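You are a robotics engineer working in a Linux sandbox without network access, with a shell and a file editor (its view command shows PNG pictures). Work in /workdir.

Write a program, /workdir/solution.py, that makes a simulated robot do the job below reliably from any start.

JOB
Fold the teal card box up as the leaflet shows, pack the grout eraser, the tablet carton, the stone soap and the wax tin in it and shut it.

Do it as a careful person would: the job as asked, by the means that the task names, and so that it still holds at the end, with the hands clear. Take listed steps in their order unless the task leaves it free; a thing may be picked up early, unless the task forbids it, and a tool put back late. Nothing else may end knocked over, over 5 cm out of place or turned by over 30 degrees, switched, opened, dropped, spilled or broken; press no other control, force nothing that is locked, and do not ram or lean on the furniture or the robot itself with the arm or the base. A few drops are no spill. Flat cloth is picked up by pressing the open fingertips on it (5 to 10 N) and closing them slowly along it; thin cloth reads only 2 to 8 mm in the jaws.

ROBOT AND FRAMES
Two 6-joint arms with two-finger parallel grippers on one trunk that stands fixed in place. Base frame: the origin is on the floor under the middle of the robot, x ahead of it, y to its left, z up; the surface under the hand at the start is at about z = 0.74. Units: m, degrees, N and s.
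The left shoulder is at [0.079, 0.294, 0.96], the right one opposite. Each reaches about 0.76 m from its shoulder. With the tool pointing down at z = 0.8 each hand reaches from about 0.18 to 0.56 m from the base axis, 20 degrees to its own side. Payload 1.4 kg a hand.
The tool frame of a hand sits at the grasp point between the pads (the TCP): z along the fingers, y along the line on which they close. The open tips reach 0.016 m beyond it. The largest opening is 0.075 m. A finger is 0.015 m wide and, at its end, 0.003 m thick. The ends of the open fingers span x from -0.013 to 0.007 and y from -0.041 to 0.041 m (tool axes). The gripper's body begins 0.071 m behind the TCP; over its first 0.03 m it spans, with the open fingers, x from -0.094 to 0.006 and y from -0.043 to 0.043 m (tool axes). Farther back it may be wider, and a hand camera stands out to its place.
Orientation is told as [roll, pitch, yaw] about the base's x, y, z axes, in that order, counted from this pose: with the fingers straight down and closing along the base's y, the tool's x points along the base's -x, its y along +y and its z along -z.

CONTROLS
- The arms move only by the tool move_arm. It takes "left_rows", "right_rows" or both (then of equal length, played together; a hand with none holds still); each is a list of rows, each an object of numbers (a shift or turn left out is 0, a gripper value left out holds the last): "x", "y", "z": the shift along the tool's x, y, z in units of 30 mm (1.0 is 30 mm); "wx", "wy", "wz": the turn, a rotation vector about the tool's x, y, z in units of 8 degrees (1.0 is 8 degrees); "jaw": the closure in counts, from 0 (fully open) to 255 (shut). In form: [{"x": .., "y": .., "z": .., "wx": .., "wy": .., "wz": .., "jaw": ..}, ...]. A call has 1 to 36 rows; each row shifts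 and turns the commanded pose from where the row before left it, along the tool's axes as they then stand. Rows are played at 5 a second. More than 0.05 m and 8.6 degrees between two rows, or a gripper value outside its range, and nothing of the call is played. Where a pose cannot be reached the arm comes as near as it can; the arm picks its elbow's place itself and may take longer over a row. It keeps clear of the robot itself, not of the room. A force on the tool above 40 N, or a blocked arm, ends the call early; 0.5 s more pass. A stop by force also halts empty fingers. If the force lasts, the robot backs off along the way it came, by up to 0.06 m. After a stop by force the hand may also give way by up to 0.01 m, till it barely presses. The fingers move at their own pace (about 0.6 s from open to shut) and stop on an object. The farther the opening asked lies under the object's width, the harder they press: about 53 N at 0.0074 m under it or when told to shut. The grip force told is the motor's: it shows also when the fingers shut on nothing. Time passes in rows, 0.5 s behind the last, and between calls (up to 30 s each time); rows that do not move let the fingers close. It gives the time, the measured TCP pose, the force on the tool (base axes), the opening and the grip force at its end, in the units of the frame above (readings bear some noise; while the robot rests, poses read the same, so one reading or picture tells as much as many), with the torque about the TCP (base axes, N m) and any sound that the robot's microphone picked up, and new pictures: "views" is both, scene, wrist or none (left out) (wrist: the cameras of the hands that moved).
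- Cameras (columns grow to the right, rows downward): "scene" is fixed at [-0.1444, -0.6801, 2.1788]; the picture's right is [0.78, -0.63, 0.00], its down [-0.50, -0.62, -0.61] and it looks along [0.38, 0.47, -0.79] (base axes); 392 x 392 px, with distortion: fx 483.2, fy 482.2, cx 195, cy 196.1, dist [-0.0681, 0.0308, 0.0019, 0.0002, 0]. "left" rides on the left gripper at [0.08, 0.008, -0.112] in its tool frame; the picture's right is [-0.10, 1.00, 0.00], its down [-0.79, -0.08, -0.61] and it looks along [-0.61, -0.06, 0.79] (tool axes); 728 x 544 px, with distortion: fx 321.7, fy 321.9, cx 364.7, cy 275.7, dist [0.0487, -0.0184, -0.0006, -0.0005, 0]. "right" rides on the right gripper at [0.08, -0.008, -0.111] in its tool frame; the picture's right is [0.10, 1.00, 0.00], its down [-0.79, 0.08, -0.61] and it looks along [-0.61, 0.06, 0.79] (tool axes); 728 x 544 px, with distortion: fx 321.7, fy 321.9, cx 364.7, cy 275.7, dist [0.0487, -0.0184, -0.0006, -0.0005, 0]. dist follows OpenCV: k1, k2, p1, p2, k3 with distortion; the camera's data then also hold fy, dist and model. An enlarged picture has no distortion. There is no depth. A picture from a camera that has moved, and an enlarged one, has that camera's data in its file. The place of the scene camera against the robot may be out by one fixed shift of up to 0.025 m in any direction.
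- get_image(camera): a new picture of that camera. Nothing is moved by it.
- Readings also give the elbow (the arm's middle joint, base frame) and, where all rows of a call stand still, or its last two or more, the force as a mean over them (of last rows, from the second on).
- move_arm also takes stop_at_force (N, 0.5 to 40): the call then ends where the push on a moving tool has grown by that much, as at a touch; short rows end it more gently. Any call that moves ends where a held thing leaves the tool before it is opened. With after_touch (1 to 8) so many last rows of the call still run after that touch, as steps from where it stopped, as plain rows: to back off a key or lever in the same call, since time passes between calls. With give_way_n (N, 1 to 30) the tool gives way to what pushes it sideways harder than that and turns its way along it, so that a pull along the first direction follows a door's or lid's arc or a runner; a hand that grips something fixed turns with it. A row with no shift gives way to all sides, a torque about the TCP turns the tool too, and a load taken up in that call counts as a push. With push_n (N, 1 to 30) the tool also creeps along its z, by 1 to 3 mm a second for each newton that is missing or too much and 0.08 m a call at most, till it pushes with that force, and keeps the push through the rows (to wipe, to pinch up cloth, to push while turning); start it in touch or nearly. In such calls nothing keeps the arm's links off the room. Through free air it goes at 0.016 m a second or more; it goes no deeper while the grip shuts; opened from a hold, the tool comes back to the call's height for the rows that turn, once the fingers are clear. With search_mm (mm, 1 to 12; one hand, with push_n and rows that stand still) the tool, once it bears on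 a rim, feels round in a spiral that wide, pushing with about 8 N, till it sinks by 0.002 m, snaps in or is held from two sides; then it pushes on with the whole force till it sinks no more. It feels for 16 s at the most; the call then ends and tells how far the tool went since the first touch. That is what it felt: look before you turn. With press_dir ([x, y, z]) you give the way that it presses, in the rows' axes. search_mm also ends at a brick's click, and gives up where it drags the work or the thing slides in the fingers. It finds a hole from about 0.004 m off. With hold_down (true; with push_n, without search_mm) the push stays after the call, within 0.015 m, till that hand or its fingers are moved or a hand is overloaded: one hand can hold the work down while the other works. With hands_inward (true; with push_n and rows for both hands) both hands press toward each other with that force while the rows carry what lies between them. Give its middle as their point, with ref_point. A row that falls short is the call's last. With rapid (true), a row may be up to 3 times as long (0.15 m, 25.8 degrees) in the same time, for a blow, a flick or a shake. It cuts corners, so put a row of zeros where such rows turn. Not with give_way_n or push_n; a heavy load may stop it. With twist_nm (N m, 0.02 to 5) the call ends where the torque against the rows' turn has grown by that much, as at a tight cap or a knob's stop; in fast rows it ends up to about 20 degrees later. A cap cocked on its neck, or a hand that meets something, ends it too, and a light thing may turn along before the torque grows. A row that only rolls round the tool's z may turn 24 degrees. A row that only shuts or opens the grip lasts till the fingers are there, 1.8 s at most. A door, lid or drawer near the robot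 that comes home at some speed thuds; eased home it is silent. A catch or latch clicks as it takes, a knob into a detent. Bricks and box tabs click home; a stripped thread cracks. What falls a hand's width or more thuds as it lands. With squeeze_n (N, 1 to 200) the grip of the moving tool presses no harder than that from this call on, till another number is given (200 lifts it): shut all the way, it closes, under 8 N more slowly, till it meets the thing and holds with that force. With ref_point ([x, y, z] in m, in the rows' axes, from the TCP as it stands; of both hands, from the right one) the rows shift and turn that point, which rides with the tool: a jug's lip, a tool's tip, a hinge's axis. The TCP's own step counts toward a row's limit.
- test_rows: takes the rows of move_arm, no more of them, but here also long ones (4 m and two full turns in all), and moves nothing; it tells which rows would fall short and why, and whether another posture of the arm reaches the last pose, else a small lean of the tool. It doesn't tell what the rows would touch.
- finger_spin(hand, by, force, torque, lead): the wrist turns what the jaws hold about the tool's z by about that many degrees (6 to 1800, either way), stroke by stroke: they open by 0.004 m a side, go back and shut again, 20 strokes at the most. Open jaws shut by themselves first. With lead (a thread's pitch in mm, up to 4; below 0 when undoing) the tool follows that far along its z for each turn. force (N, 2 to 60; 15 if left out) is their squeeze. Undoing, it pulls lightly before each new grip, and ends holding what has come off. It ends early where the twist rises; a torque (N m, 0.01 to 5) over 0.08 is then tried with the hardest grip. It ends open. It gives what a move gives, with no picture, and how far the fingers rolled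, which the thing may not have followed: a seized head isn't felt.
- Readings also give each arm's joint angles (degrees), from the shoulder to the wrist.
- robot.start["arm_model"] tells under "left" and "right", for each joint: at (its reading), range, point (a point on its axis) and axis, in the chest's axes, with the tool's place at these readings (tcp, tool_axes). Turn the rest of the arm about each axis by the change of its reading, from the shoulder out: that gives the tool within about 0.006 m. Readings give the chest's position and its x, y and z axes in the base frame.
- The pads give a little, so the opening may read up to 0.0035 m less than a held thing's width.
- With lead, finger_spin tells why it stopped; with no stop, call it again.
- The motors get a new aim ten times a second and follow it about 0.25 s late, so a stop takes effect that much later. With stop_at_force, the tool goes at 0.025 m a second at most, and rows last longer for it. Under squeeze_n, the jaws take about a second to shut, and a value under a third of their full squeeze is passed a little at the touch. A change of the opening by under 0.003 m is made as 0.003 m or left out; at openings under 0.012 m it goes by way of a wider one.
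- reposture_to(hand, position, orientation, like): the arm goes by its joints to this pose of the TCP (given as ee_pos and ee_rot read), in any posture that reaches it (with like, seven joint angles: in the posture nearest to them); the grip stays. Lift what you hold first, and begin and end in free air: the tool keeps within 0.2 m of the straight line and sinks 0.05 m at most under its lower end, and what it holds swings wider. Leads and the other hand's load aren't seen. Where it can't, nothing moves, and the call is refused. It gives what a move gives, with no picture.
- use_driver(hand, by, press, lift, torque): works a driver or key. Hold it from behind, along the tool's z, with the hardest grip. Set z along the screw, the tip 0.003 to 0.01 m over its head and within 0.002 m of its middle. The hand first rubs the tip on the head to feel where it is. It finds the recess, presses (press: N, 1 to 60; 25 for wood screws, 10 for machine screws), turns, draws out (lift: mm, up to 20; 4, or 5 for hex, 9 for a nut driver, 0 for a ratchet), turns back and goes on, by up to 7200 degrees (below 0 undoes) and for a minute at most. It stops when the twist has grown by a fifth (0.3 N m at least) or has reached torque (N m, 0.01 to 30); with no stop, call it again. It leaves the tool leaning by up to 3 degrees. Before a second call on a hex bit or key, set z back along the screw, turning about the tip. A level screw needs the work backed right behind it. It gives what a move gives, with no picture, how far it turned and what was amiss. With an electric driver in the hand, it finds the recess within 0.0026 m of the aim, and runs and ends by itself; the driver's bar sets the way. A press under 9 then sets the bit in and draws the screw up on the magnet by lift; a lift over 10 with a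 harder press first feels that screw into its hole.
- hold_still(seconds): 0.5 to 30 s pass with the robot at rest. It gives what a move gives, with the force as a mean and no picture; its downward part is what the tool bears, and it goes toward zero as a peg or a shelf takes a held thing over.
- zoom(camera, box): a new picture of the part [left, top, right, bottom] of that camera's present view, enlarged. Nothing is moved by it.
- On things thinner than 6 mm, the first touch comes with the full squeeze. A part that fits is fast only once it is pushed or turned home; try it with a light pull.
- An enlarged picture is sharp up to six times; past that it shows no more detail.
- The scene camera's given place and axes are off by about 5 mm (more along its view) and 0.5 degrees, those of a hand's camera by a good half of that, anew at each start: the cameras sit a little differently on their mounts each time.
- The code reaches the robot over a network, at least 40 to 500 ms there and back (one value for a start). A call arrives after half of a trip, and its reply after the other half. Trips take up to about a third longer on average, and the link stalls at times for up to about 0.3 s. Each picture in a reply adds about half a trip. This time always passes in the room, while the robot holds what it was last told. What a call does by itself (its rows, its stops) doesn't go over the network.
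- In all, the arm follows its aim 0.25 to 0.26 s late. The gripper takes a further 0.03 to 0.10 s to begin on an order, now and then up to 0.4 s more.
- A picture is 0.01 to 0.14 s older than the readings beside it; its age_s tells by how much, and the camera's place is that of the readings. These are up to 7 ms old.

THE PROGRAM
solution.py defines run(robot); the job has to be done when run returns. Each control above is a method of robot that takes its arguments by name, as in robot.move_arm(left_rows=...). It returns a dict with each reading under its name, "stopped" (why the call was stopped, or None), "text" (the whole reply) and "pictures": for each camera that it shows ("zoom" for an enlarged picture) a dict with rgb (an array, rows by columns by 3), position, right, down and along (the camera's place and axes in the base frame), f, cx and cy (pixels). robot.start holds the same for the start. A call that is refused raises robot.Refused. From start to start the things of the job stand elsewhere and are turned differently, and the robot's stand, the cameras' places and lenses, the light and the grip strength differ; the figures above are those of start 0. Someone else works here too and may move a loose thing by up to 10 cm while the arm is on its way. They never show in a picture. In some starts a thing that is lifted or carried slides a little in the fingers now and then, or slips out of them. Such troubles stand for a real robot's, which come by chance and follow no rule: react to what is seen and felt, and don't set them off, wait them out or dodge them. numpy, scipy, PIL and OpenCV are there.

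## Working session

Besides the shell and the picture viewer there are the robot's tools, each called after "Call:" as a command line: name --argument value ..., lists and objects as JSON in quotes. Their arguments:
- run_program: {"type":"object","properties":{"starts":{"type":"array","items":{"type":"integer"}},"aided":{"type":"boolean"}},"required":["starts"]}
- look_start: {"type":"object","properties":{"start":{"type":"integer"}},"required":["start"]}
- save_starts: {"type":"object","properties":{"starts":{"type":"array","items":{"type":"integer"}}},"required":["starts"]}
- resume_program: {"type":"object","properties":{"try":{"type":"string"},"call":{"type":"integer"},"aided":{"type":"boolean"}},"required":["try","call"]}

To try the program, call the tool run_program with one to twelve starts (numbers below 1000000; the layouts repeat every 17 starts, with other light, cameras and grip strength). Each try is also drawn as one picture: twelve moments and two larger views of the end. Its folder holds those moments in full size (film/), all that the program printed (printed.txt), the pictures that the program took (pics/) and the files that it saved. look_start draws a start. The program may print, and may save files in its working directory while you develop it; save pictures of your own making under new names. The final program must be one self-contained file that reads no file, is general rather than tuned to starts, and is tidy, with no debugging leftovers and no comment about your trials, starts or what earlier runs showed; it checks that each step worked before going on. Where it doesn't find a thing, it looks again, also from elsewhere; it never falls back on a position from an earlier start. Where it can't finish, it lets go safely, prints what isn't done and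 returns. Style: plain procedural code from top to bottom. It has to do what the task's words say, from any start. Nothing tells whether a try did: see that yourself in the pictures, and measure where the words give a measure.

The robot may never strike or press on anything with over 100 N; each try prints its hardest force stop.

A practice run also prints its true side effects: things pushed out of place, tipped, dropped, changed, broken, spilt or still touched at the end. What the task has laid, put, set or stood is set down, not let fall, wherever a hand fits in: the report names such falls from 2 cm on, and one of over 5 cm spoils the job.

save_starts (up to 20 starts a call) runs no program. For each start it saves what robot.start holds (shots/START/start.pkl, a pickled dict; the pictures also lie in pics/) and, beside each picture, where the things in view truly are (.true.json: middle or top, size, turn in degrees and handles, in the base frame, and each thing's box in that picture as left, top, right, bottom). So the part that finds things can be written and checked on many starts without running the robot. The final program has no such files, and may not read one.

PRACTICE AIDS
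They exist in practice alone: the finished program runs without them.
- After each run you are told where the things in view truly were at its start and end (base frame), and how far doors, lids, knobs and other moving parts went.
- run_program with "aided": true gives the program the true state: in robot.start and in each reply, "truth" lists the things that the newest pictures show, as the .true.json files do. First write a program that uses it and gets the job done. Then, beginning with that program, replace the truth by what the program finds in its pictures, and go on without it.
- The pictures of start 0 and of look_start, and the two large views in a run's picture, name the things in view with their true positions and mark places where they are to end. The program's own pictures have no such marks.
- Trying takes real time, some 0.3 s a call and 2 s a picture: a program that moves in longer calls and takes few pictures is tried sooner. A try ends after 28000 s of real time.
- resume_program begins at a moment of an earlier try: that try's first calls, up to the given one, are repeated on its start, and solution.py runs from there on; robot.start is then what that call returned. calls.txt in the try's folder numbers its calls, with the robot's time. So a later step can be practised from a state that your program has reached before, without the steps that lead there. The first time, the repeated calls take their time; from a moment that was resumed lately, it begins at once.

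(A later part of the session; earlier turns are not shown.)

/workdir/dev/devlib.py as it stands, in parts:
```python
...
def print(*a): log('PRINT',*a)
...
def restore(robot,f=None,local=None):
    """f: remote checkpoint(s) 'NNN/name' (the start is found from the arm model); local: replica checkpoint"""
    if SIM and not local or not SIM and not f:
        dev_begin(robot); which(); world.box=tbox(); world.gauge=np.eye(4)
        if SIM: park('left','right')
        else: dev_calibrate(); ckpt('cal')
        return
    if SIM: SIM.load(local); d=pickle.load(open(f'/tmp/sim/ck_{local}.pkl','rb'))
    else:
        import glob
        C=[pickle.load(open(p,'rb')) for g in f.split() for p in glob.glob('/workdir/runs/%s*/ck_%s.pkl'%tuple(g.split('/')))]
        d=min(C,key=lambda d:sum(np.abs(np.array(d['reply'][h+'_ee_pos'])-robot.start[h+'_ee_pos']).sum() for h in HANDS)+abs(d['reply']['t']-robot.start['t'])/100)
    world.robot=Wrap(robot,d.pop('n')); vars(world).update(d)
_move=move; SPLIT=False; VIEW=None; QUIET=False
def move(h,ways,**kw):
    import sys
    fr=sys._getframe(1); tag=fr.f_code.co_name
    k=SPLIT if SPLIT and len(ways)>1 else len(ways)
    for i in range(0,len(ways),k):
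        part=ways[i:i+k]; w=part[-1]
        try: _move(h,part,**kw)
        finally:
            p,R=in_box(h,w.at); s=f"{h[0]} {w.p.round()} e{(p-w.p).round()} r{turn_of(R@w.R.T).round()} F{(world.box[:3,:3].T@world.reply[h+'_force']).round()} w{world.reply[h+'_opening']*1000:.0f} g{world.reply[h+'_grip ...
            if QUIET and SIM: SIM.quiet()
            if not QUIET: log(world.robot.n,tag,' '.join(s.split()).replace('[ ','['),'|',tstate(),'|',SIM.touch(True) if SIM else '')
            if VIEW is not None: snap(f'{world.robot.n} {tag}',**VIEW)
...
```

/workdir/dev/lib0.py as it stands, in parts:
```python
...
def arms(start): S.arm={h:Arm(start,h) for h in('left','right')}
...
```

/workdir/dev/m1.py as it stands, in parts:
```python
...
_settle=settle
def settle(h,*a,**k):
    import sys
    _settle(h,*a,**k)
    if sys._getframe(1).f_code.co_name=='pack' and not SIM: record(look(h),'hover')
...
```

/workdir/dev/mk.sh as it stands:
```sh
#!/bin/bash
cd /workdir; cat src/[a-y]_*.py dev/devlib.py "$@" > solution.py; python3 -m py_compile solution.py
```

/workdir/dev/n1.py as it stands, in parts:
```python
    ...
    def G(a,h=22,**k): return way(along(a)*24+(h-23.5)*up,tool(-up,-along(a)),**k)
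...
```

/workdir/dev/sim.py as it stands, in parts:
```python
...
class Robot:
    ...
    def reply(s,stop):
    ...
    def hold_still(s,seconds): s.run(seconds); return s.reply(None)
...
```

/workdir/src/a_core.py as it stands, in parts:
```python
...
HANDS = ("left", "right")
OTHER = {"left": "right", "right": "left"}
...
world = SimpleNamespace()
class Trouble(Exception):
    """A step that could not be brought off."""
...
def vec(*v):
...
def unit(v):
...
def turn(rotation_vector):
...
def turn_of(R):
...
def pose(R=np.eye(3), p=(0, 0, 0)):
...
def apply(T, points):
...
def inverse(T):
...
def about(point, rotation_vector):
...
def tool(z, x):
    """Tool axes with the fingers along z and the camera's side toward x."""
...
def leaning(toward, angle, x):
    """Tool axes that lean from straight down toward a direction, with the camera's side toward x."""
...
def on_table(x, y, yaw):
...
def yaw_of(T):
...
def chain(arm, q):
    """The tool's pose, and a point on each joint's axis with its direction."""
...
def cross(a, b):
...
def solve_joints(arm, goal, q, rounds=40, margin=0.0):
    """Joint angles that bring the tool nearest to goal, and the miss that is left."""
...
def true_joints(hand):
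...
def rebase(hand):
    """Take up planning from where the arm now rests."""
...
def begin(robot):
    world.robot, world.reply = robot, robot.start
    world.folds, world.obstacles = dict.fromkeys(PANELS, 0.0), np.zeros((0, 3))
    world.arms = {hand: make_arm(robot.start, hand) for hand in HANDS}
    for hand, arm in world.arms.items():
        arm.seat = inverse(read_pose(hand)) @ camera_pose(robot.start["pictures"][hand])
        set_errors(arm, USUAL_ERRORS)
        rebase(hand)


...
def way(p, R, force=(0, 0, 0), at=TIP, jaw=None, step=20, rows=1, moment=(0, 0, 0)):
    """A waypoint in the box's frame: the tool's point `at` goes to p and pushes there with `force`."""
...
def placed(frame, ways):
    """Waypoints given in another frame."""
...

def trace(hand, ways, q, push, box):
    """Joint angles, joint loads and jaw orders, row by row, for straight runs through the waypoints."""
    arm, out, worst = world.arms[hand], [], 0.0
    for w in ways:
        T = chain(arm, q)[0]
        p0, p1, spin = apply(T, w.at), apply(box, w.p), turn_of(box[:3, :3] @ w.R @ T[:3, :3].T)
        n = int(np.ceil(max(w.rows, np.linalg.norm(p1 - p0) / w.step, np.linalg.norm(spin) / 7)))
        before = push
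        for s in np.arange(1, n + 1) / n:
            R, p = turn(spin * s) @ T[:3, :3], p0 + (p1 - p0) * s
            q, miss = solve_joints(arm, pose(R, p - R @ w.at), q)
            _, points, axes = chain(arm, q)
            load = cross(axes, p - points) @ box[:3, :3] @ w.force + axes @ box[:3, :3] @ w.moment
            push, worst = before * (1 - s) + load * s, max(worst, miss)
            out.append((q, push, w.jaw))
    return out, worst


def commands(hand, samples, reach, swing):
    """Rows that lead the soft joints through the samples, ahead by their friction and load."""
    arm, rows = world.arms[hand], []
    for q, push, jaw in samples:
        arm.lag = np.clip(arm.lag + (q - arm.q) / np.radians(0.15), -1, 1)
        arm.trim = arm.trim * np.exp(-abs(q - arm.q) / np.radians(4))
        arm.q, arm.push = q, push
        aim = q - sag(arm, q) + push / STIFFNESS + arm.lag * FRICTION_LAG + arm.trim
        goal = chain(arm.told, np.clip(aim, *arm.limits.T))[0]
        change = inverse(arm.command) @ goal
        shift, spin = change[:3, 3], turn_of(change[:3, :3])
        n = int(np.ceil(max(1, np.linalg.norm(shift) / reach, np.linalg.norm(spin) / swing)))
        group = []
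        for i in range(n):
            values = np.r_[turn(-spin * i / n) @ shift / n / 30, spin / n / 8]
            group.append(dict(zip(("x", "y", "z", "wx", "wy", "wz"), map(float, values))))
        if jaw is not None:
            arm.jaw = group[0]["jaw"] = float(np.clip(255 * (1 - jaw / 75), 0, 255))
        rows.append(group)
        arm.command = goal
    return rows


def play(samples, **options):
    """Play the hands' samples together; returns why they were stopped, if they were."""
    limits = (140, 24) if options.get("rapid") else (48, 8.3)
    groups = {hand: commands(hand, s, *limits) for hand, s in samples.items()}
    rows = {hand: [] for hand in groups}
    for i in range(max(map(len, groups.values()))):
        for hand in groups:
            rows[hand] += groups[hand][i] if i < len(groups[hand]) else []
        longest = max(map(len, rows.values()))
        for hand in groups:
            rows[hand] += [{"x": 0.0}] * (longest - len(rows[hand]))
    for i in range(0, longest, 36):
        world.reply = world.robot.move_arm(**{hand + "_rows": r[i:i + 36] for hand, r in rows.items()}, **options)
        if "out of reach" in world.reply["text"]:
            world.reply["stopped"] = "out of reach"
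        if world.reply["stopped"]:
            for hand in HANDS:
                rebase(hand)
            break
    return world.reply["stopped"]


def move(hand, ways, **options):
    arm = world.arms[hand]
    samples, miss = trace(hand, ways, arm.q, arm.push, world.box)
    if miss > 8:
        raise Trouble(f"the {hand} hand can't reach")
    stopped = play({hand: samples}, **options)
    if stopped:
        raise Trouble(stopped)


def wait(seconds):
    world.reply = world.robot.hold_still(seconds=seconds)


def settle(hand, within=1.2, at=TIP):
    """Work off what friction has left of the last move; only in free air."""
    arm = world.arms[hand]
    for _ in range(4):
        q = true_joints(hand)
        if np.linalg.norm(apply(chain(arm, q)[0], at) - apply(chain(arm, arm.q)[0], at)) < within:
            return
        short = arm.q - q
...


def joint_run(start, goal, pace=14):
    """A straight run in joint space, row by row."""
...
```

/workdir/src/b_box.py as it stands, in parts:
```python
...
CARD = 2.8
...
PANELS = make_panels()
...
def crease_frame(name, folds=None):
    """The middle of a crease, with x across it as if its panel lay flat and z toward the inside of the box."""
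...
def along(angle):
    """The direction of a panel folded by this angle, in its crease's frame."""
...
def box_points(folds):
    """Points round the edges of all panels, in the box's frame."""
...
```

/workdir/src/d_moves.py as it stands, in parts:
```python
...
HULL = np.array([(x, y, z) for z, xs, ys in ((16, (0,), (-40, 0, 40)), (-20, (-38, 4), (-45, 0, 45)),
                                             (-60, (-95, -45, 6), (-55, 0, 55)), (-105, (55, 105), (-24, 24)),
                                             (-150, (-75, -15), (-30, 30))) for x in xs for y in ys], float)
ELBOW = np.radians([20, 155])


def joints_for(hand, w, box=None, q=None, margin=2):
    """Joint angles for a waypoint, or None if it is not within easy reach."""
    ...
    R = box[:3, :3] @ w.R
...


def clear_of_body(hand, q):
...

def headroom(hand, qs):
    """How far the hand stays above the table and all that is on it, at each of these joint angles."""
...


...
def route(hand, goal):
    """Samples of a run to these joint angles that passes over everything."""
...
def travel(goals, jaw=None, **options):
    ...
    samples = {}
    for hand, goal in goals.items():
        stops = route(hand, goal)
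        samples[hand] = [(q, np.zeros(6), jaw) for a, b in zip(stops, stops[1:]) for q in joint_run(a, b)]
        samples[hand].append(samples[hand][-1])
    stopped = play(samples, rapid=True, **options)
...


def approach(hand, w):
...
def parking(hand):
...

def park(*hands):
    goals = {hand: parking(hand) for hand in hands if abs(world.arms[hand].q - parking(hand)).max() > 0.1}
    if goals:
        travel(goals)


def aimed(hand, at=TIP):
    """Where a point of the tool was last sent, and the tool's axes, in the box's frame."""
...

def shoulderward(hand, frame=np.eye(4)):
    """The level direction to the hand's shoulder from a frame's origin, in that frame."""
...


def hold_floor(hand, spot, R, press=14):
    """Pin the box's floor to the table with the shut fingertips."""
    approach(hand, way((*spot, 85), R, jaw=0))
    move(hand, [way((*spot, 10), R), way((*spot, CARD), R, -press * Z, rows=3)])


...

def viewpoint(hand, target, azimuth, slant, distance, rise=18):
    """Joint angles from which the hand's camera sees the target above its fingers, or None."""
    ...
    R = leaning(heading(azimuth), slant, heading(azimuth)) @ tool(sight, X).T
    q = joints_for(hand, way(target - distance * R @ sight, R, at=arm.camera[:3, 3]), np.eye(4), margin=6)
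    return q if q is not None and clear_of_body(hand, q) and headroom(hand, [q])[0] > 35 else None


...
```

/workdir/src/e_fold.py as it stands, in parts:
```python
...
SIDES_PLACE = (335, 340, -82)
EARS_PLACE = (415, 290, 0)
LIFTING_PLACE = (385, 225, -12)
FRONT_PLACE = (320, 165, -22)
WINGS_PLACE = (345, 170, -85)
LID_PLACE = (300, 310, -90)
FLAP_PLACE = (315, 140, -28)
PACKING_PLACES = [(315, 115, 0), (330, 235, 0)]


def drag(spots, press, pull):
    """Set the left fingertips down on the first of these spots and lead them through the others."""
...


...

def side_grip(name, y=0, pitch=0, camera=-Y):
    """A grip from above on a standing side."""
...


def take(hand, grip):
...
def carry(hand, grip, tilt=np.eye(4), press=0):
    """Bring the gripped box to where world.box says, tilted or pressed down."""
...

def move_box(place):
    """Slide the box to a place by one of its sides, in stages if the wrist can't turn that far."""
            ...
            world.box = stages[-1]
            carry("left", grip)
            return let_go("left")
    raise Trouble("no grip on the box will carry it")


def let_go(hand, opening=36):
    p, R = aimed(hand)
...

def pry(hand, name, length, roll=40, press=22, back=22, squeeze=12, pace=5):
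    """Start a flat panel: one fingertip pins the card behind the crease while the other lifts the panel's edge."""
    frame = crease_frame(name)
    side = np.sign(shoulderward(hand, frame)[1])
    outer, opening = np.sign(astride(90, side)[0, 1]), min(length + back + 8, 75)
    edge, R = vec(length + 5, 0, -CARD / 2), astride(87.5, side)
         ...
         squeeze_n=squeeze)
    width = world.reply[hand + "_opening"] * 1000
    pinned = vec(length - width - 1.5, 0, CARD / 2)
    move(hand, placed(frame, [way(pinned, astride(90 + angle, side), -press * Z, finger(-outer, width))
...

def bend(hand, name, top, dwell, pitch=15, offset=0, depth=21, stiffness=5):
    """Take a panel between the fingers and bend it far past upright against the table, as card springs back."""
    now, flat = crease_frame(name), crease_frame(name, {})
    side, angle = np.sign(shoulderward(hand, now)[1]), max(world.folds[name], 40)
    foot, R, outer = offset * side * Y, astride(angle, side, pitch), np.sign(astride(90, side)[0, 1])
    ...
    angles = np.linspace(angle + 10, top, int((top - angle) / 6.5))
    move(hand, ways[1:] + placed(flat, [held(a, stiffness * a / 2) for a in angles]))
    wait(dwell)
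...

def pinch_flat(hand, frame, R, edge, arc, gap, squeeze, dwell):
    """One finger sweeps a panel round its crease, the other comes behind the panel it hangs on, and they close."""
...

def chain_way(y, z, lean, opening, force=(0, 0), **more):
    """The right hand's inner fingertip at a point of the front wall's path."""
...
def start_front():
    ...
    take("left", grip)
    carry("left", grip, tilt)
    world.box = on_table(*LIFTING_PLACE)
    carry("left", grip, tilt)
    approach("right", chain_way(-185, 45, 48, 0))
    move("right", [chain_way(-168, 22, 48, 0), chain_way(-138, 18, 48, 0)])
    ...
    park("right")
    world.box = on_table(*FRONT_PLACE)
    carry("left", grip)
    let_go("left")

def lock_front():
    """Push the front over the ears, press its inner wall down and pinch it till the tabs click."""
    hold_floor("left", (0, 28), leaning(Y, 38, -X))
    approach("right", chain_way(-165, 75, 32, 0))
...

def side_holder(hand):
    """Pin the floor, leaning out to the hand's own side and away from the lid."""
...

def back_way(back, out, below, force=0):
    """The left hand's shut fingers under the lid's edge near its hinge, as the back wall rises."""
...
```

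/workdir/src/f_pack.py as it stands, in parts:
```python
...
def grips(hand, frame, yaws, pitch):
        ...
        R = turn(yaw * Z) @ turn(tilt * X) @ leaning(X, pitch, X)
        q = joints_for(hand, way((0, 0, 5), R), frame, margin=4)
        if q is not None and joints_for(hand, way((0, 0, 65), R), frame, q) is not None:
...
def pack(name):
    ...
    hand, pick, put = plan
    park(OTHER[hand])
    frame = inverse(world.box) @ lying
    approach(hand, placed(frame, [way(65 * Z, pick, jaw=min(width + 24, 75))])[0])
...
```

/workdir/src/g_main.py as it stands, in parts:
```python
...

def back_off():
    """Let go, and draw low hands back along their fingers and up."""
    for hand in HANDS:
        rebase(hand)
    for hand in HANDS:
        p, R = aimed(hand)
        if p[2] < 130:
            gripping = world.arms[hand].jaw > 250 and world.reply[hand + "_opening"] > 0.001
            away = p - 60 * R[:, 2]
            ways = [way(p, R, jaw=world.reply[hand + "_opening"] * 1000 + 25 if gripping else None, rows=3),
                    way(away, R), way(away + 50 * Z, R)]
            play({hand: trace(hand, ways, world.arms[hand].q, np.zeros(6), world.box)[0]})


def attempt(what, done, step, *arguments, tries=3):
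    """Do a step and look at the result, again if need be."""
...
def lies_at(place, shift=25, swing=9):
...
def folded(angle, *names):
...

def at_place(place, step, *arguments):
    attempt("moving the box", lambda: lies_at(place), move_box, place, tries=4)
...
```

```bash
cd /workdir; cp -r src /tmp/src_0605; python3 - <<'EOF'
def sub(f,a,b,c=1):
    s=open(f).read(); assert s.count(a)>=1,(f,a); open(f,'w').write(s.replace(a,b) if c==0 else s.replace(a,b,c))
def cut(f,a,b,new):
    s=open(f).read(); i=s.index(a); j=s.index(b,i) if b else len(s); open(f,'w').write(s[:i]+new+s[j:])
A='src/a_core.py'; D='src/d_moves.py'; E='src/e_fold.py'; G='src/g_main.py'
sub(A,"    world.robot, world.reply = robot, robot.start\n","    world.robot, world.reply, world.rehearsal = robot, robot.start, 0\n")
sub(A,'''    limits = (140, 24) if''','''    if world.rehearsal:
        for hand, run in samples.items():
            world.arms[hand].q, world.arms[hand].push, _ = run[-1]
        return None
    limits = (140, 24) if''')
cut(A,"def move(hand","def settle",'''def move(hand, ways, **options):
    arm = world.arms[hand]
    samples, miss = trace(hand, ways, arm.q, arm.push, world.box)
    if miss > 8 or world.rehearsal and not all(easy(hand, q) for q, _, _ in samples[::-2]):
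        raise Trouble(f"the {hand} hand can't reach")
    stopped = play({hand: samples}, **options)
    if stopped:
        raise Trouble(stopped)


def wait(seconds):
    if not world.rehearsal:
        world.reply = world.robot.hold_still(seconds=seconds)


''')
sub(A,"    for _ in range(4):\n        q = true_joints(hand)","    for _ in range(0 if world.rehearsal else 4):\n        q = true_joints(hand)")
cut(D,"def joints_for","def headroom",'''def joints_for(hand, w, box=None, q=None, margin=1):
    """Joint angles for a waypoint, or None if it is out of reach."""
    arm, box = world.arms[hand], world.box if box is None else box
    R = box[:3, :3] @ w.R
    q, miss = solve_joints(arm, pose(R, apply(box, w.p) - R @ w.at), arm.zero if q is None else q, 30, np.radians(margin))
    return q if miss < 1 else None


def easy(hand, q, margin=None):
    """Whether a posture keeps a margin from the joints' ends, the robot's body and the things not being worked on."""
    arm, margin = world.arms[hand], margin or world.rehearsal
    low, high = np.degrees(arm.limits.T)
    low[2], high[2] = 18, 160
    if (np.degrees(q) < low + margin).any() or (np.degrees(q) > high - margin).any():
        return False
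    T = chain(arm, q)[0]
    centre, motor, camera = apply(T, [(0, 0, 0), (-44, 0, -125), (85, 0, -115)])[:, ::2] - (2 * margin, 0)
    if centre[0] < 232 or motor[0] < 212 or camera[0] < (195 if camera[1] < 930 else 150):
        return False
    gaps = apply(T, SOLID)[:, None] - world.obstacles
    return not ((np.hypot(gaps[..., 0], gaps[..., 1]) < 22) & (gaps[..., 2] < 8)).any()


def rehearse(step, *arguments, margin=2, box=None):
    """Whether a step can be done in easy postures; it is tried on the model alone."""
    kept = world.arms, world.box, world.rehearsal
    world.arms = {hand: SimpleNamespace(**vars(arm)) for hand, arm in world.arms.items()}
    world.box, world.rehearsal = world.box if box is None else box, max(margin, world.rehearsal)
    try:
        step(*arguments)
        return True
    except Trouble:
        return False
    finally:
        world.arms, world.box, world.rehearsal = kept


def choose(step, options):
    """Do a step with the first of the options that is within reach."""
    for option in options:
        if rehearse(step, *option):
            return step(*option)
    raise Trouble("out of reach")


''')
sub(D,"ELBOW = np.radians([20, 155])\n","SOLID = HULL * np.where(HULL[:, 2:] > -30, (1, 0.2, 1), 1)\n")
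sub(D,'''    for hand, goal in goals.items():
        stops = route(hand, goal)
''','''    for hand, goal in goals.items():
        stops = [world.arms[hand].q, goal] if world.rehearsal else route(hand, goal)
''')
sub(D,"joint_run(a, b)]\n","joint_run(a, b)]\n")
sub(D,"q is not None and clear_of_body(hand, q) and headroom","q is not None and easy(hand, q, 5) and headroom")
sub(D,"np.eye(4), margin=6)","np.eye(4))")
sub(D,'''def park(*hands):
    goals = {hand: parking(hand) for hand in hands if abs(world.arms[hand].q - parking(hand)).max() > 0.1}
    if goals:''','''def park(*hands):
    goals = {hand: parking(hand) for hand in hands if abs(world.arms[hand].q - parking(hand)).max() > 0.1}
    if goals and not world.rehearsal:''')
sub(D,'''    approach(hand, way((*spot, 85), R, jaw=0))''','''    park(OTHER[hand])
    approach(hand, way((*spot, 85), R, jaw=0))''')
cut(E,"def drag(","def side_grip",'''def drag(spots, press, pull, lean, spin):
    """Set the left fingertips down on the first of these spots and lead them through the others."""
    home = shoulderward("left", pose(p=spots[0]))
    R = leaning(home, lean, turn(spin * Z) @ home)
    approach("left", way(spots[0] + 45 * Z, R, jaw=0))
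    move("left", [way(spots[0] + 6 * Z, R), way(spots[0], R, -press * Z, rows=2)]
         + [way(b, R, pull * unit(b - a) - press * Z, step=16) for a, b in zip(spots, spots[1:])]
         + [way(spots[-1], R, rows=2), way(spots[-1] + 45 * Z, R)])


def slide_blank(goal):
    """One step toward the goal: drag the flat blank by its floor, or shove it round by a front ear."""
    pivot, swing = vec(0, 140, 0), np.clip(goal[2] - yaw_of(world.box), -40, 40)
    swing *= abs(swing) > 7
    angles = np.linspace(0, swing * 1.15 + 4 * np.sign(swing), 7)
    arc = [apply(about(pivot, a * Z), (-np.sign(swing) * 139, -85, 0)) for a in angles]
    shoves = [(arc, 3, 2, *posture) for posture in POSTURES]
    landing = on_table(goal[0] + 10 * (swing != 0), goal[1] - 50 * (swing > 0), yaw_of(world.box) + swing)
    shift = (inverse(world.box) @ landing @ about(pivot, -swing * Z))[:3, 3] * (1, 1, 0)
    if swing and np.linalg.norm(shift) < 45 and rehearse(choose, drag, shoves):
        return choose(drag, shoves)
    spots = [shoulderward("left") * (40, 28, 0) * k + CARD * Z for k in (1, 0, -1)]
    spots.sort(key=lambda spot: abs(np.linalg.norm(apply(world.box, spot + shift / 2)[:2] - (60, 300)) - 370))
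    choose(drag, [([spot, spot + shift + 12 * unit(shift)], 10, 5, *posture) for posture in POSTURES for spot in spots])


''')
sub(E,"PACKING_PLACES = [(315, 115, 0), (330, 235, 0)]\n","PACKING_PLACES = [(315, 115, 0), (330, 235, 0)]\nPOSTURES = list(product((8, 18, -5, 28), (0, 50, -50, 85, -85)))\n")
cut(E,"def move_box","def let_go",'''def shift_box(place, share, name, camera, pitch):
    now, grip = vec(*world.box[:2, 3], yaw_of(world.box)), side_grip(name, 0, pitch, camera)
    take("left", grip)
    stages = [inverse(world.box) @ on_table(*now + (place - now) * s) for s in np.linspace(0, share, 4)[1:]]
    move("left", [placed(stage, [way(grip.p, grip.R, step=16)])[0] for stage in stages])
    world.box = world.box @ stages[-1]
    let_go("left")


def move_box(place):
    """Slide the box to a place by one of its sides, in stages if the wrist can't turn that far."""
    park("right")
    choose(shift_box, product([place], (1, 0.5), ("side-", "side+"), (-Y, Y), (0, 12)))


''')
cut(E,"def pinch_flat","def chain_way",'''def turn_ear(name, camera, top=150, dwell=11):
    """Take an ear from above and turn it far round its crease, as card springs back."""
    frame = crease_frame(name, {"side" + name[-1]: 85})
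    up, start, rest = np.sign(frame[2, 1]) * Y, world.folds[name], 0.57 * top

    def held(angle, height=2, load=0, **more):
        return way(along(angle) * (34 + 4 * camera) + height * up, tool(-up, camera * along(angle)), -load / 100 * up,
                   moment=-load * Y, **more)

    approach("left", placed(frame, [held(start, 55, jaw=34)])[0])
    move("left", placed(frame, [held(start, step=14), held(start, jaw=0, rows=3)]
                        + [held(a, load=3 * a) for a in np.arange(top, start, -6.9)[::-1]]))
    wait(dwell)
    move("left", placed(frame, [held(a) for a in np.linspace(top, rest, 10)[1:]]
                        + [held(rest), held(rest, jaw=24, rows=2), held(rest, 55)]))


def fold_ears(end):
    """The right hand pins the box at its front while the left folds the ears at one end in."""
    spot = vec(0, -148, CARD) if end == "front" else vec(0, -63, 46)
    hold_down("right", spot, leaning(-Y, 52, -X))
    for name in (end + " ear+", end + " ear-"):
        if world.folds[name] < EAR_IN:
            choose(turn_ear, [(name, -1), (name, 1)])
    park("left")
    lift_off("right")


''')
cut(D,"def hold_floor","def viewpoint",'''def hold_down(hand, spot, R, press=16):
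    """Pin the box to the table with the shut fingertips."""
    park(OTHER[hand])
    approach(hand, way((*spot[:2], 90), R, jaw=0))
    move(hand, [way(spot + 7 * Z, R), way(spot, R, -press * Z, rows=3)])


def lift_off(hand, height=90):
    p, R = aimed(hand)
    move(hand, [way(p, R, rows=2), way((*p[:2], height), R, step=35)])


''')
sub(E,'hold_floor("left", (0, 28), leaning(Y, 38, -X))','hold_down("left", vec(0, 28, CARD), leaning(Y, 38, -X), 14)')
cut(E,"def side_holder","def back_way","")
sub(E,'''    carry("left", grip, tilt)
    world.box = on_table(*LIFTING_PLACE)
    carry("left", grip, tilt)
''','''    carry("left", grip, tilt)
''')
sub(E,'''    world.box = on_table(*FRONT_PLACE)
    carry("left", grip)
''','''    carry("left", grip)
''')
cut(G,"def back_off","def attempt",'''def back_off():
    """Let go, and lift low hands clear."""
    for hand in HANDS:
        rebase(hand)
    for hand in HANDS:
        arm, (p, R), opening = world.arms[hand], aimed(hand), world.reply[hand + "_opening"] * 1000
        if p[2] < 130:
            away = p + 12 * Z - 35 * R[:, 2]
            ways = [way(p + 3 * Z, R, jaw=opening + 25 if arm.jaw > 250 and opening > 1 else None, rows=3),
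                    way(p + 12 * Z, R), way(away, R), way(away + 60 * Z, R)]
            play({hand: trace(hand, ways, arm.q, np.zeros(6), world.box)[0]})


''')
cut(G,"def at_place",None,'''def find_place(usual, step, *arguments):
    """The place nearest to the usual one where the box lies free and the step is within easy reach."""
    shifts = sorted(product((0, -20, 20, -40, 40), (0, 30, -30, 60, 90), (0, 10, -10, 20, -20, 30)),
                    key=lambda shift: np.linalg.norm(vec(*shift) * (1, 1, 2)))
    for margin, shift in product((7, 4), shifts):
        place = np.add(usual, shift)
        if lies_free(on_table(*place)) and rehearse(step, *arguments, margin=margin, box=on_table(*place)):
            return place
    raise Trouble("there is no room")


def lies_free(box, gap=22):
    points = apply(box, box_points(world.folds))
    return not (np.linalg.norm(points[:, None, :2] - world.obstacles[:, :2], axis=2) < gap).any()


def at_place(usual, step, *arguments):
    """Do a step, first moving the box if it can't be done where the box lies."""
    if not rehearse(step, *arguments):
        place = find_place(usual, step, *arguments)
        attempt("moving the box", lambda: rehearse(step, *arguments), move_box, place, tries=5)
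    step(*arguments)


EAR_IN = 72


def raise_sides():
    attempt("sliding the blank", lambda: lies_at(SIDES_PLACE), slide_blank, SIDES_PLACE, tries=20)
    for name in ("side+", "side-"):
        attempt("starting a side", folded(14, name), pry, "left", name, 45, tries=4)
        attempt("raising a side", folded(73, name), bend, "left", name, 133, 16)


def close_front():
    attempt("the front ears", folded(EAR_IN, "front ear+", "front ear-"), at_place, EARS_PLACE, fold_ears, "front")
    attempt("starting the front wall", folded(20, "front"), at_place, LIFTING_PLACE, start_front)
    attempt("locking the front wall", folded(80, "front", "top", "inner"), at_place, FRONT_PLACE, lock_front)


def close_back():
    attempt("the back ears", folded(EAR_IN, "back ear+", "back ear-"), at_place, EARS_PLACE, fold_ears, "back")
    attempt("raising the back wall", folded(25, "back"), at_place, WINGS_PLACE, raise_back)


def shape_lid():
    for name in ("wing-", "wing+"):
        attempt("a lid wing", folded(86, name), at_place, LID_PLACE, bend, "left", name, 154, 20, 15, -10, 19)
    attempt("the lid flap", folded(84, "flap"), at_place, FLAP_PLACE, bend, "left", "flap", 154, 20, 15, 18, 19, 6)
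''')
L='dev/devlib.py'
sub(L,"    import sys\n    fr=sys._getframe(1); tag","    import sys\n    if world.rehearsal: return _move(h,ways,**kw)\n    fr=sys._getframe(1); tag")
sub(L,"vars(world).update(d)","vars(world).update(d); world.rehearsal=0")
sub('src/f_pack.py',"frame, margin=4)","frame, margin=4)")
EOF
cat > dev/feas.py <<'EOF'
exec(open('/workdir/dev/reach.py').read())
import builtins,sys,time; print=builtins.print
S={'side+':80,'side-':80}; FE=S|{'front ear+':86,'front ear-':86}; LK={k:90 for k in FE}|{'front':90,'top':90,'inner':90}; BE=LK|{'back ear+':86,'back ear-':86}; BK=BE|{'back':45,'lid':8}
def sides():
    for n in ('side+','side-'): pry('left',n,45); world.folds[n]=27; bend('left',n,133,1); world.folds[n]=0
def wings():
    for n in ('wing+','wing-'): bend("left", n, 154, 20, 15, -10, 19)
T={'sides':({},sides,(),(-100,-90,-80,-70,-60)),'fe':(S,fold_ears,('front',),(-40,-30,-20,-10,0,10,20)),'sf':(FE,start_front,(),(-50,-40,-30,-20,-10,0)),'lock':(FE,lock_front,(),(-50,-40,-30,-20,-10,0)),
 'be':(LK,fold_ears,('back',),(-40,-30,-20,-10,0,10,20)),'back':(BE,raise_back,(),(-110,-100,-90,-80,-70,-60)),'wings':(BK,wings,(),(-120,-110,-100,-90,-80,-70)),'flap':(BK,bend,("left", "flap", 154, 20, 15, 18, 19, 6),(-50,-40,-30,-20,-10,0)),
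 'shut':(BK,shut_lid,(),(-40,-30,-20,-10,0,10,20))}
world.box=np.eye(4); world.reply=world.reply|{'left_opening':0.04}
xs=range(290,451,20)
for k in sys.argv[1:]:
    F,step,args,yaws=T[k]; t0=time.time(); print(k,'x',list(xs),'yaw',yaws)
    for y in range(380,60,-40):
        row=[]
        for yaw in yaws:
            r=''
            for x in xs:
                world.folds=dict.fromkeys(PANELS,0.)|F; b=on_table(x,y,yaw)
                r+='.' if not rehearse(step,*args,margin=2,box=b) else '#' if rehearse(step,*args,margin=7,box=b) else 'o'
            row.append(r)
        print(f'{y:4d}',' '.join(row))
    print(round(time.time()-t0),'s')
EOF
dev/mk.sh dev/m1.py; (python3 dev/feas.py sides fe sf lock > /tmp/f1.txt 2>&1 &  python3 dev/feas.py be back wings flap shut > /tmp/f2.txt 2>&1; wait); cat /tmp/f1.txt /tmp/f2.txt
```

```text
Still running in the background as job /tmp/bash_jobs.1000/dd202260db0e (pid 12282).
```

```bash
cat /tmp/f1.txt /tmp/f2.txt; top -b -n1 | head -12 | tail -6
```

```text
sides x [290, 310, 330, 350, 370, 390, 410, 430, 450] yaw (-100, -90, -80, -70, -60)
 380 ......... ......... ....##### .....o... .........
 340 ......... ..####o.. ....####. ......... .........
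 300 ....oo... ..####### ....oo... ......... .........
 260 ....####. ..####o.. ......... ......... .........
 220 ....##### ......... ......... ......... .........
 180 ......... ......... ......... ......... .........
 140 ......... ......... ......... ......... .........
 100 ......... ......... ......... ......... .........
18 s
fe x [290, 310, 330, 350, 370, 390, 410, 430, 450] yaw (-40, -30, -20, -10, 0, 10, 20)
 380 ......... ......... .....o### ....o#### ....####. ...o#.... .........
 340 ......... ......ooo .....o### ....o#### ....####o ...o###.. ..o......
 300 ......... ......### .....#### ....o#### ....####o ...o####. ..oo.....
 260 .......oo ......### .....#### ....o###o ....####. ...o####. .........
 220 .......o# ......### .....###o ....o###. ....###o. ....oooo. .........
 180 .......o# ......##. .....##o. ....o##.. ....ooo.. ......... .........
 140 .......o. ......#.. .....#o.. ....o#o.. ......... ......... .........
 100 ......... ......... .....o... ....o.... ......... ......... .........
434 s
sf x [290, 310, 330, 350, 370, 390, 410, 430, 450] yaw (-50, -40, -30, -20, -10, 0)
 380 ......... ......... ......... ......... ......... .........
 340 ......... .......o# ......##. ....o##.. ...##.... .........
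 300 ......... .......o# ......### ....o#### ...####.. ...##o...
 260 ......... .......o# ......### ....o#### ...###### ...oo##..
 220 ......... .......o# ......### ....o#### ...o##### ....o###.
 180 ......... .......o# ......### ....o#### ...o##### ....o####
 140 ......... .......o# ......### ....o#### ...o##### ....oo###
 100 ......... .......o# ......### ....o#### ...o##### .....ooo#
13 s
lock x [290, 310, 330, 350, 370, 390, 410, 430, 450] yaw (-50, -40, -30, -20, -10, 0)
 380 ......... ......... ......... ......... ......... .........
 340 ......... ......... ......... ......... ......... .........
 300 ......... ......... ......... ......... ......... .........
 260 ......... ......... ......... ......... ......... .........
 220 ......... ......... ......... ......... ......... .........
 180 ......... ......... ......... ...o..... ..#...... o#.......
 140 ......... ......... .....##.. ...o##... ..###.... o###.....
 100 ......... ......... .....##o. ...o####. ..#####.. o#####...
11 s
  PID USER      PR  NI    VIRT    RES    SHR S  %CPU  %MEM     TIME+ COMMAND
12292 agent     20   0  497656  99692  52672 R  98.9   2.4   9:36.29 python3.13
    1 root      10 -10   66552  13904   9928 S   0.0   0.3   1:50.37 process_a+
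    2 root      20   0       0      0      0 S   0.0   0.0   0:00.00 kthreadd
    3 root      20   0       0      0      0 S   0.0   0.0   0:00.00 pool_work+
    4 root       0 -20       0      0      0 I   0.0   0.0   0:00.00 kworker/R+
```

```bash
kill -- -$(cat /tmp/bash_jobs.1000/dd202260db0e/pid); cd /workdir; python3 - <<'EOF'
s=open('src/a_core.py').read()
a=s.index("def trace("); b=s.index("def commands")
s=s[:a]+'''def trace(hand, ways, box):
    """Joint angles, joint loads and jaw orders, row by row, for straight runs through the waypoints."""
    arm = world.arms[hand]
    q, push, samples = arm.q, arm.push, []
    for w in ways:
        T, before = chain(arm, q)[0], push
        p0, p1, spin = apply(T, w.at), apply(box, w.p), turn_of(box[:3, :3] @ w.R @ T[:3, :3].T)
        n = int(np.ceil(max(w.rows, np.linalg.norm(p1 - p0) / w.step, np.linalg.norm(spin) / 7)))
        for s in np.arange(1, n + 1) / n:
            R, p = turn(spin * s) @ T[:3, :3], p0 + (p1 - p0) * s
            q, miss = solve_joints(arm, pose(R, p - R @ w.at), q, 12)
            if miss > 8 or world.rehearsal and not easy(hand, q):
                raise Trouble(f"the {hand} hand can't reach")
            _, points, axes = chain(arm, q)
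            push = before * (1 - s) + s * (cross(axes, p - points) @ box[:3, :3] @ w.force + axes @ box[:3, :3] @ w.moment)
            samples.append((q, push, w.jaw))
    return samples


'''+s[b:]
a=s.index("def move(hand"); b=s.index("def wait")
s=s[:a]+'''def move(hand, ways, **options):
    stopped = play({hand: trace(hand, ways, world.box)}, **options)
    if stopped:
        raise Trouble(stopped)


'''+s[b:]
open('src/a_core.py','w').write(s)
s=open('src/g_main.py').read()
s=s.replace('''            ways = [way(p + 3 * Z, R, jaw=opening + 25 if arm.jaw > 250 and opening > 1 else None, rows=3),
                    way(p + 12 * Z, R), way(away, R), way(away + 60 * Z, R)]
            play({hand: trace(hand, ways, arm.q, np.zeros(6), world.box)[0]})
''','''            for w in (way(p + 3 * Z, R, jaw=opening + 25 if arm.jaw > 250 and opening > 1 else None, rows=3),
                      way(p + 12 * Z, R), way(away, R), way(away + 60 * Z, R)):
                with suppress(Trouble, world.robot.Refused):
                    move(hand, [w])
''')
open('src/g_main.py','w').write(s)
s=open('src/a_core.py').read(); open('src/a_core.py','w').write("from contextlib import suppress\n"+s)
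EOF
dev/mk.sh dev/m1.py; (timeout 200 python3 dev/feas.py be back > /tmp/f1.txt 2>&1 &  timeout 200 python3 dev/feas.py wings flap shut > /tmp/f2.txt 2>&1; wait); cat /tmp/f1.txt /tmp/f2.txt | grep -vE '^ *[0-9]+ [. ]*$'
```

```text
be x [290, 310, 330, 350, 370, 390, 410, 430, 450] yaw (-40, -30, -20, -10, 0, 10, 20)
 380 ......... ......... ......... ....ooo.. ......... ......... .........
 340 ......... ......... ......... ...o####. ....##o.. ......... .........
 300 ......... ......... ...ooooo. ...o####. ....####. ....o#... .........
 260 ......... ....oooo. ...#####. ...o####. ....####o ....o##.. .........
 220 ......... ....###o. ...#####. ...o####. ....####o ....o###. .....o...
 180 .....oo.. ....###.. ...####o. ...o####. ....####o ....o#### .........
 140 .....#o.. ....##o.. ...####.. ...o###o. ....####. ....ooo## .........
 100 .....o... ....##... ...###o.. ...o###.. ....####. ......... .........
79 s
back x [290, 310, 330, 350, 370, 390, 410, 430, 450] yaw (-110, -100, -90, -80, -70, -60)
 220 ......... ......... ......... ..#...... .#....... .........
 180 ......... ......... ...###... ..###.... .###..... .o#......
 140 ......... ...oo.... ...#####. ..#####.. .#####o.. ..oo#o...
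 100 ......... ...o##... ...###### ..####### .o######. ...o###..
8 s
wings x [290, 310, 330, 350, 370, 390, 410, 430, 450] yaw (-120, -110, -100, -90, -80, -70)
 140 .o....... ......... ......... ......... ......... .........
10 s
flap x [290, 310, 330, 350, 370, 390, 410, 430, 450] yaw (-50, -40, -30, -20, -10, 0)
 300 ......... ......... ......... ......... ......... ...###o..
 260 ......... ......... ......... o........ ..##o.... ...######
 220 ......... ......... o........ .##o..... ..#####o. ...######
 180 ......... ......... ##....... .####o... ..####### ...######
 140 ......... o........ ###o..... .######.. ..####### ...######
 100 ......... #o....... #####.... .#######o ..####### .........
18 s
shut x [290, 310, 330, 350, 370, 390, 410, 430, 450] yaw (-40, -30, -20, -10, 0, 10, 20)
 220 ......... ......... ......... ......... ......... ...oo.... .........
 180 ......... ......... ......... ......... oo....... ...#####o .....o...
 140 ......... ......... ......... ......... o####o... ...###### .....o#..
 100 ......... ......... ......... ..oo..... o#######o ...###### .....o##.
9 s
```

```bash
cd /workdir; cat > dev/why.py <<'EOF'
import sys
src=open('/workdir/dev/feas.py').read(); exec(src[:src.index('xs=range')])
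k=sys.argv[1]; F,step,args,_=T[k]; F=F|{a.split('=')[0]:float(a.split('=')[1]) for a in sys.argv[5:]}
Q={'left':[],'right':[]}
def spy(hand,q,margin=None): Q[hand].append(q); return True
G['easy']=spy; world.folds=dict.fromkeys(PANELS,0.)|F
print(rehearse(step,*args,box=on_table(*map(float,sys.argv[2:5]))))
for h,q in Q.items():
    if q:
        q=np.array(q); P=np.array([apply(chain(world.arms[h],x)[0],[(0,0,0),(-44,0,-125),(85,0,-115)]) for x in q])
        print(h,len(q),'min',np.degrees(q).min(0).round(),'max',np.degrees(q).max(0).round(),'last',np.degrees(q[-1]).round(),'x',P[:,:,0].min(0).round())
print(np.degrees(world.arms['left'].limits).T)
EOF
python3 dev/why.py wings 300 310 -90; python3 dev/why.py wings 300 310 -90 back=30;  python3 dev/why.py sides 365 310 -88; python3 dev/why.py lock 350 150 -15
```

```text
True
left 130 min [-47. -15.  62. -59.  10. -90.] max [ 45.  65. 168.  68. 170.  80.] last [-25. -13. 167. -40.  69. -11.] x [369. 270. 231.]
[[-148.  -88.    2.  -88.    2. -118.]
 [ 173.  118.  175.   88.  178.  118.]]
True
left 122 min [-42.  -5.  62. -29.  20. -60.] max [ 40.  65. 148.  57. 160.  54.] last [-18.  -4. 146. -14.  78. -12.] x [408. 335. 265.]
[[-148.  -88.    2.  -88.    2. -118.]
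 [ 173.  118.  175.   88.  178.  118.]]
True
left 124 min [-45.  19.  84.   6.  43. -47.] max [ 41.  59. 133.  67. 137.  47.] last [-26.  19. 118.  34.  75. -21.] x [354. 361. 240.]
[[-148.  -88.    2.  -88.    2. -118.]
 [ 173.  118.  175.   88.  178.  118.]]
True
left 13 min [  4.  34. 102.  37.  53. -14.] max [  4.  46. 105.  53.  53. -14.] last [  4.  34. 102.  53.  53. -14.] x [358. 421. 295.]
right 29 min [35. 24. 50.  2. 70. 55.] max [ 49.  63. 125.  72.  89.  64.] last [49. 59. 50. 72. 89. 64.] x [315. 341. 218.]
[[-148.  -88.    2.  -88.    2. -118.]
 [ 173.  118.  175.   88.  178.  118.]]
```

```bash
cd /workdir; sed -i 's/    low\[2\], high\[2\] = 18, 160/    low[2] = 18/' src/d_moves.py; dev/mk.sh dev/m1.py;  python3 dev/why.py sides 365 300 -75 | head -2; python3 dev/why.py sides 365 300 -102 | head -2; sed -i 's/^xs=range(290,451,20)/xs=range(*map(int,os.environ.get("XS","290 451 20").split()))/; s/import builtins,sys,time/import builtins,sys,time,os/' dev/feas.py; XS="250 411 20" timeout 100 python3 dev/feas.py wings  | grep -vE '^ *[0-9]+ [. ]*$'
```

```text
False
left 23 min [ -4.  32. 102.  14.  51.  15.] max [ 14.  42. 119.  41.  92.  29.] last [ 12.  33. 104.  39.  81.  28.] x [388. 410. 287.]
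True
left 124 min [-38.  13.  63.  -9.  45. -55.] max [ 48.  69. 137.  83. 139.  38.] last [-22.  24. 110.  39.  74. -32.] x [329. 318. 205.]
wings x [250, 270, 290, 310, 330, 350, 370, 390, 410] yaw (-120, -110, -100, -90, -80, -70)
 380 ......... ......... ......... ......... ...#..... ..o##....
 340 ......... ......... ......... ....#.... ..o##o... .........
 300 ......... ......... ....#.... .oo###... ....#.... .........
 260 ......... ......... ..o##o... ...o#.... ......... .........
 220 ......... ..o##.... ...#..... ......... ......... .........
 180 ...o..... ..o#..... ......... ......... ......... .........
 140 ...o..... ......... ......... ......... ......... .........
15 s
```

```bash
cd /workdir; python3 - <<'EOF'
def sub(f,a,b,c=1):
    s=open(f).read(); assert s.count(a)>=1,(f,a); open(f,'w').write(s.replace(a,b) if c==0 else s.replace(a,b,c))
def cut(f,a,b,new):
    s=open(f).read(); i=s.index(a); j=s.index(b,i) if b else len(s); open(f,'w').write(s[:i]+new+s[j:])
E='src/e_fold.py'; G='src/g_main.py'
sub(E,'def bend(hand, name, top, dwell, pitch=15, offset=0, depth=21, stiffness=5):','def bend(name, top, dwell, offset, depth, pitch):')
sub(E,'''    now, flat = crease_frame(name), crease_frame(name, {})
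''','''    hand, now, flat = "left", crease_frame(name), crease_frame(name, {})
''')
sub(E,"stiffness * a / 2","2.5 * a")
sub(E,"def turn_ear",'''def bend_up(name, top, dwell, offset=0, depth=21):
    choose(bend, [(name, top, dwell, offset, depth, pitch) for pitch in (15, 25, 5)])


def turn_ear''')
sub(E,'def pry(hand, name, length, roll=40, press=22, back=22, squeeze=12, pace=5):','def pry(name, length=45, roll=40, press=22, back=22, squeeze=12, pace=5):')
sub(E,'''    frame = crease_frame(name)
    side = np.sign(shoulderward(hand, frame)[1])
    outer,''','''    hand, frame = "left", crease_frame(name)
    side = np.sign(shoulderward(hand, frame)[1])
    outer,''')
sub(E,'''    width = world.reply[hand + "_opening"] * 1000
''','''    width = opening - 8 if world.rehearsal else world.reply[hand + "_opening"] * 1000
''')
cut(G,"def raise_sides","def close_front",'''def raise_sides():
    for name in ("side+", "side-"):
        attempt("raising a side", folded(73, name), at_place, SIDES_PLACE, raise_side, name, tries=6)


''')
cut(G,"def shape_lid",None,'''def shape_lid():
    for name in ("wing-", "wing+"):
        attempt("a lid wing", folded(86, name), at_place, LID_PLACE, bend_up, name, 154, 20, -10, 19)
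    attempt("the lid flap", folded(84, "flap"), at_place, FLAP_PLACE, bend_up, "flap", 154, 20, 18, 19)
''')
sub(E,"def turn_ear",'''def raise_side(name):
    if world.folds[name] < 14:
        pry(name)
    if world.folds[name] >= 14 or world.rehearsal:
        bend_up(name, 133, 16)


def turn_ear''')
s=open('dev/feas.py').read()
s=s.replace("for n in ('side+','side-'): pry('left',n,45); world.folds[n]=27; bend('left',n,133,1); world.folds[n]=0","for n in ('side+','side-'): raise_side(n)").replace('bend("left", n, 154, 20, 15, -10, 19)','bend_up(n,154,20,-10,19)').replace('bend,("left", "flap", 154, 20, 15, 18, 19, 6)','bend_up,("flap",154,20,18,19)').replace("(-100,-90,-80,-70,-60)),'fe'","(-120,-110,-100,-90,-80,-70)),'fe'")
open('dev/feas.py','w').write(s)
EOF
dev/mk.sh dev/m1.py; (timeout 150 python3 dev/feas.py sides > /tmp/f1.txt 2>&1 &  XS="250 411 20" timeout 150 python3 dev/feas.py wings > /tmp/f2.txt 2>&1; wait); cat /tmp/f1.txt /tmp/f2.txt | grep -vE '^ *[0-9]+ [. ]*$'
```

```text
sides x [290, 310, 330, 350, 370, 390, 410, 430, 450] yaw (-120, -110, -100, -90, -80, -70)
 380 ......... ......... ......... ...#####o ....##### ....o####
 340 ......... ......... ...##oo.. .o####### ...###### ....o##o.
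 300 ......... ....o.... ...###### .######## ...###### ....o....
 260 ......... ....o##o. ...###### .o####### ...##oo.. .........
 220 ......... ....o#### ....##### ...#####o ......... .........
 180 ......#o. .....o### ....o#### ......... ......... .........
 140 ......o## .....o### ......... ......... ......... .........
 100 ......o## ......### ......... ......... ......... .........
58 s
wings x [250, 270, 290, 310, 330, 350, 370, 390, 410] yaw (-120, -110, -100, -90, -80, -70)
 380 ......... ......... ......... ......... ...#..oo. ..o##..o.
 340 ......... ......... ......... ....#.... ..o##ooo. .........
 300 ......... ......... ....#.... .o####oo# ....#.... .........
 260 ......... ......... ..o##ooo. ...o#.... ......... .........
 220 ......... ..o##.... ...#..oo. ......... ......... .........
 180 ...o..... ..o#.oo#. ......... ......... ......... .........
 140 ...ooo... ......... ......... ......... ......... .........
40 s
```

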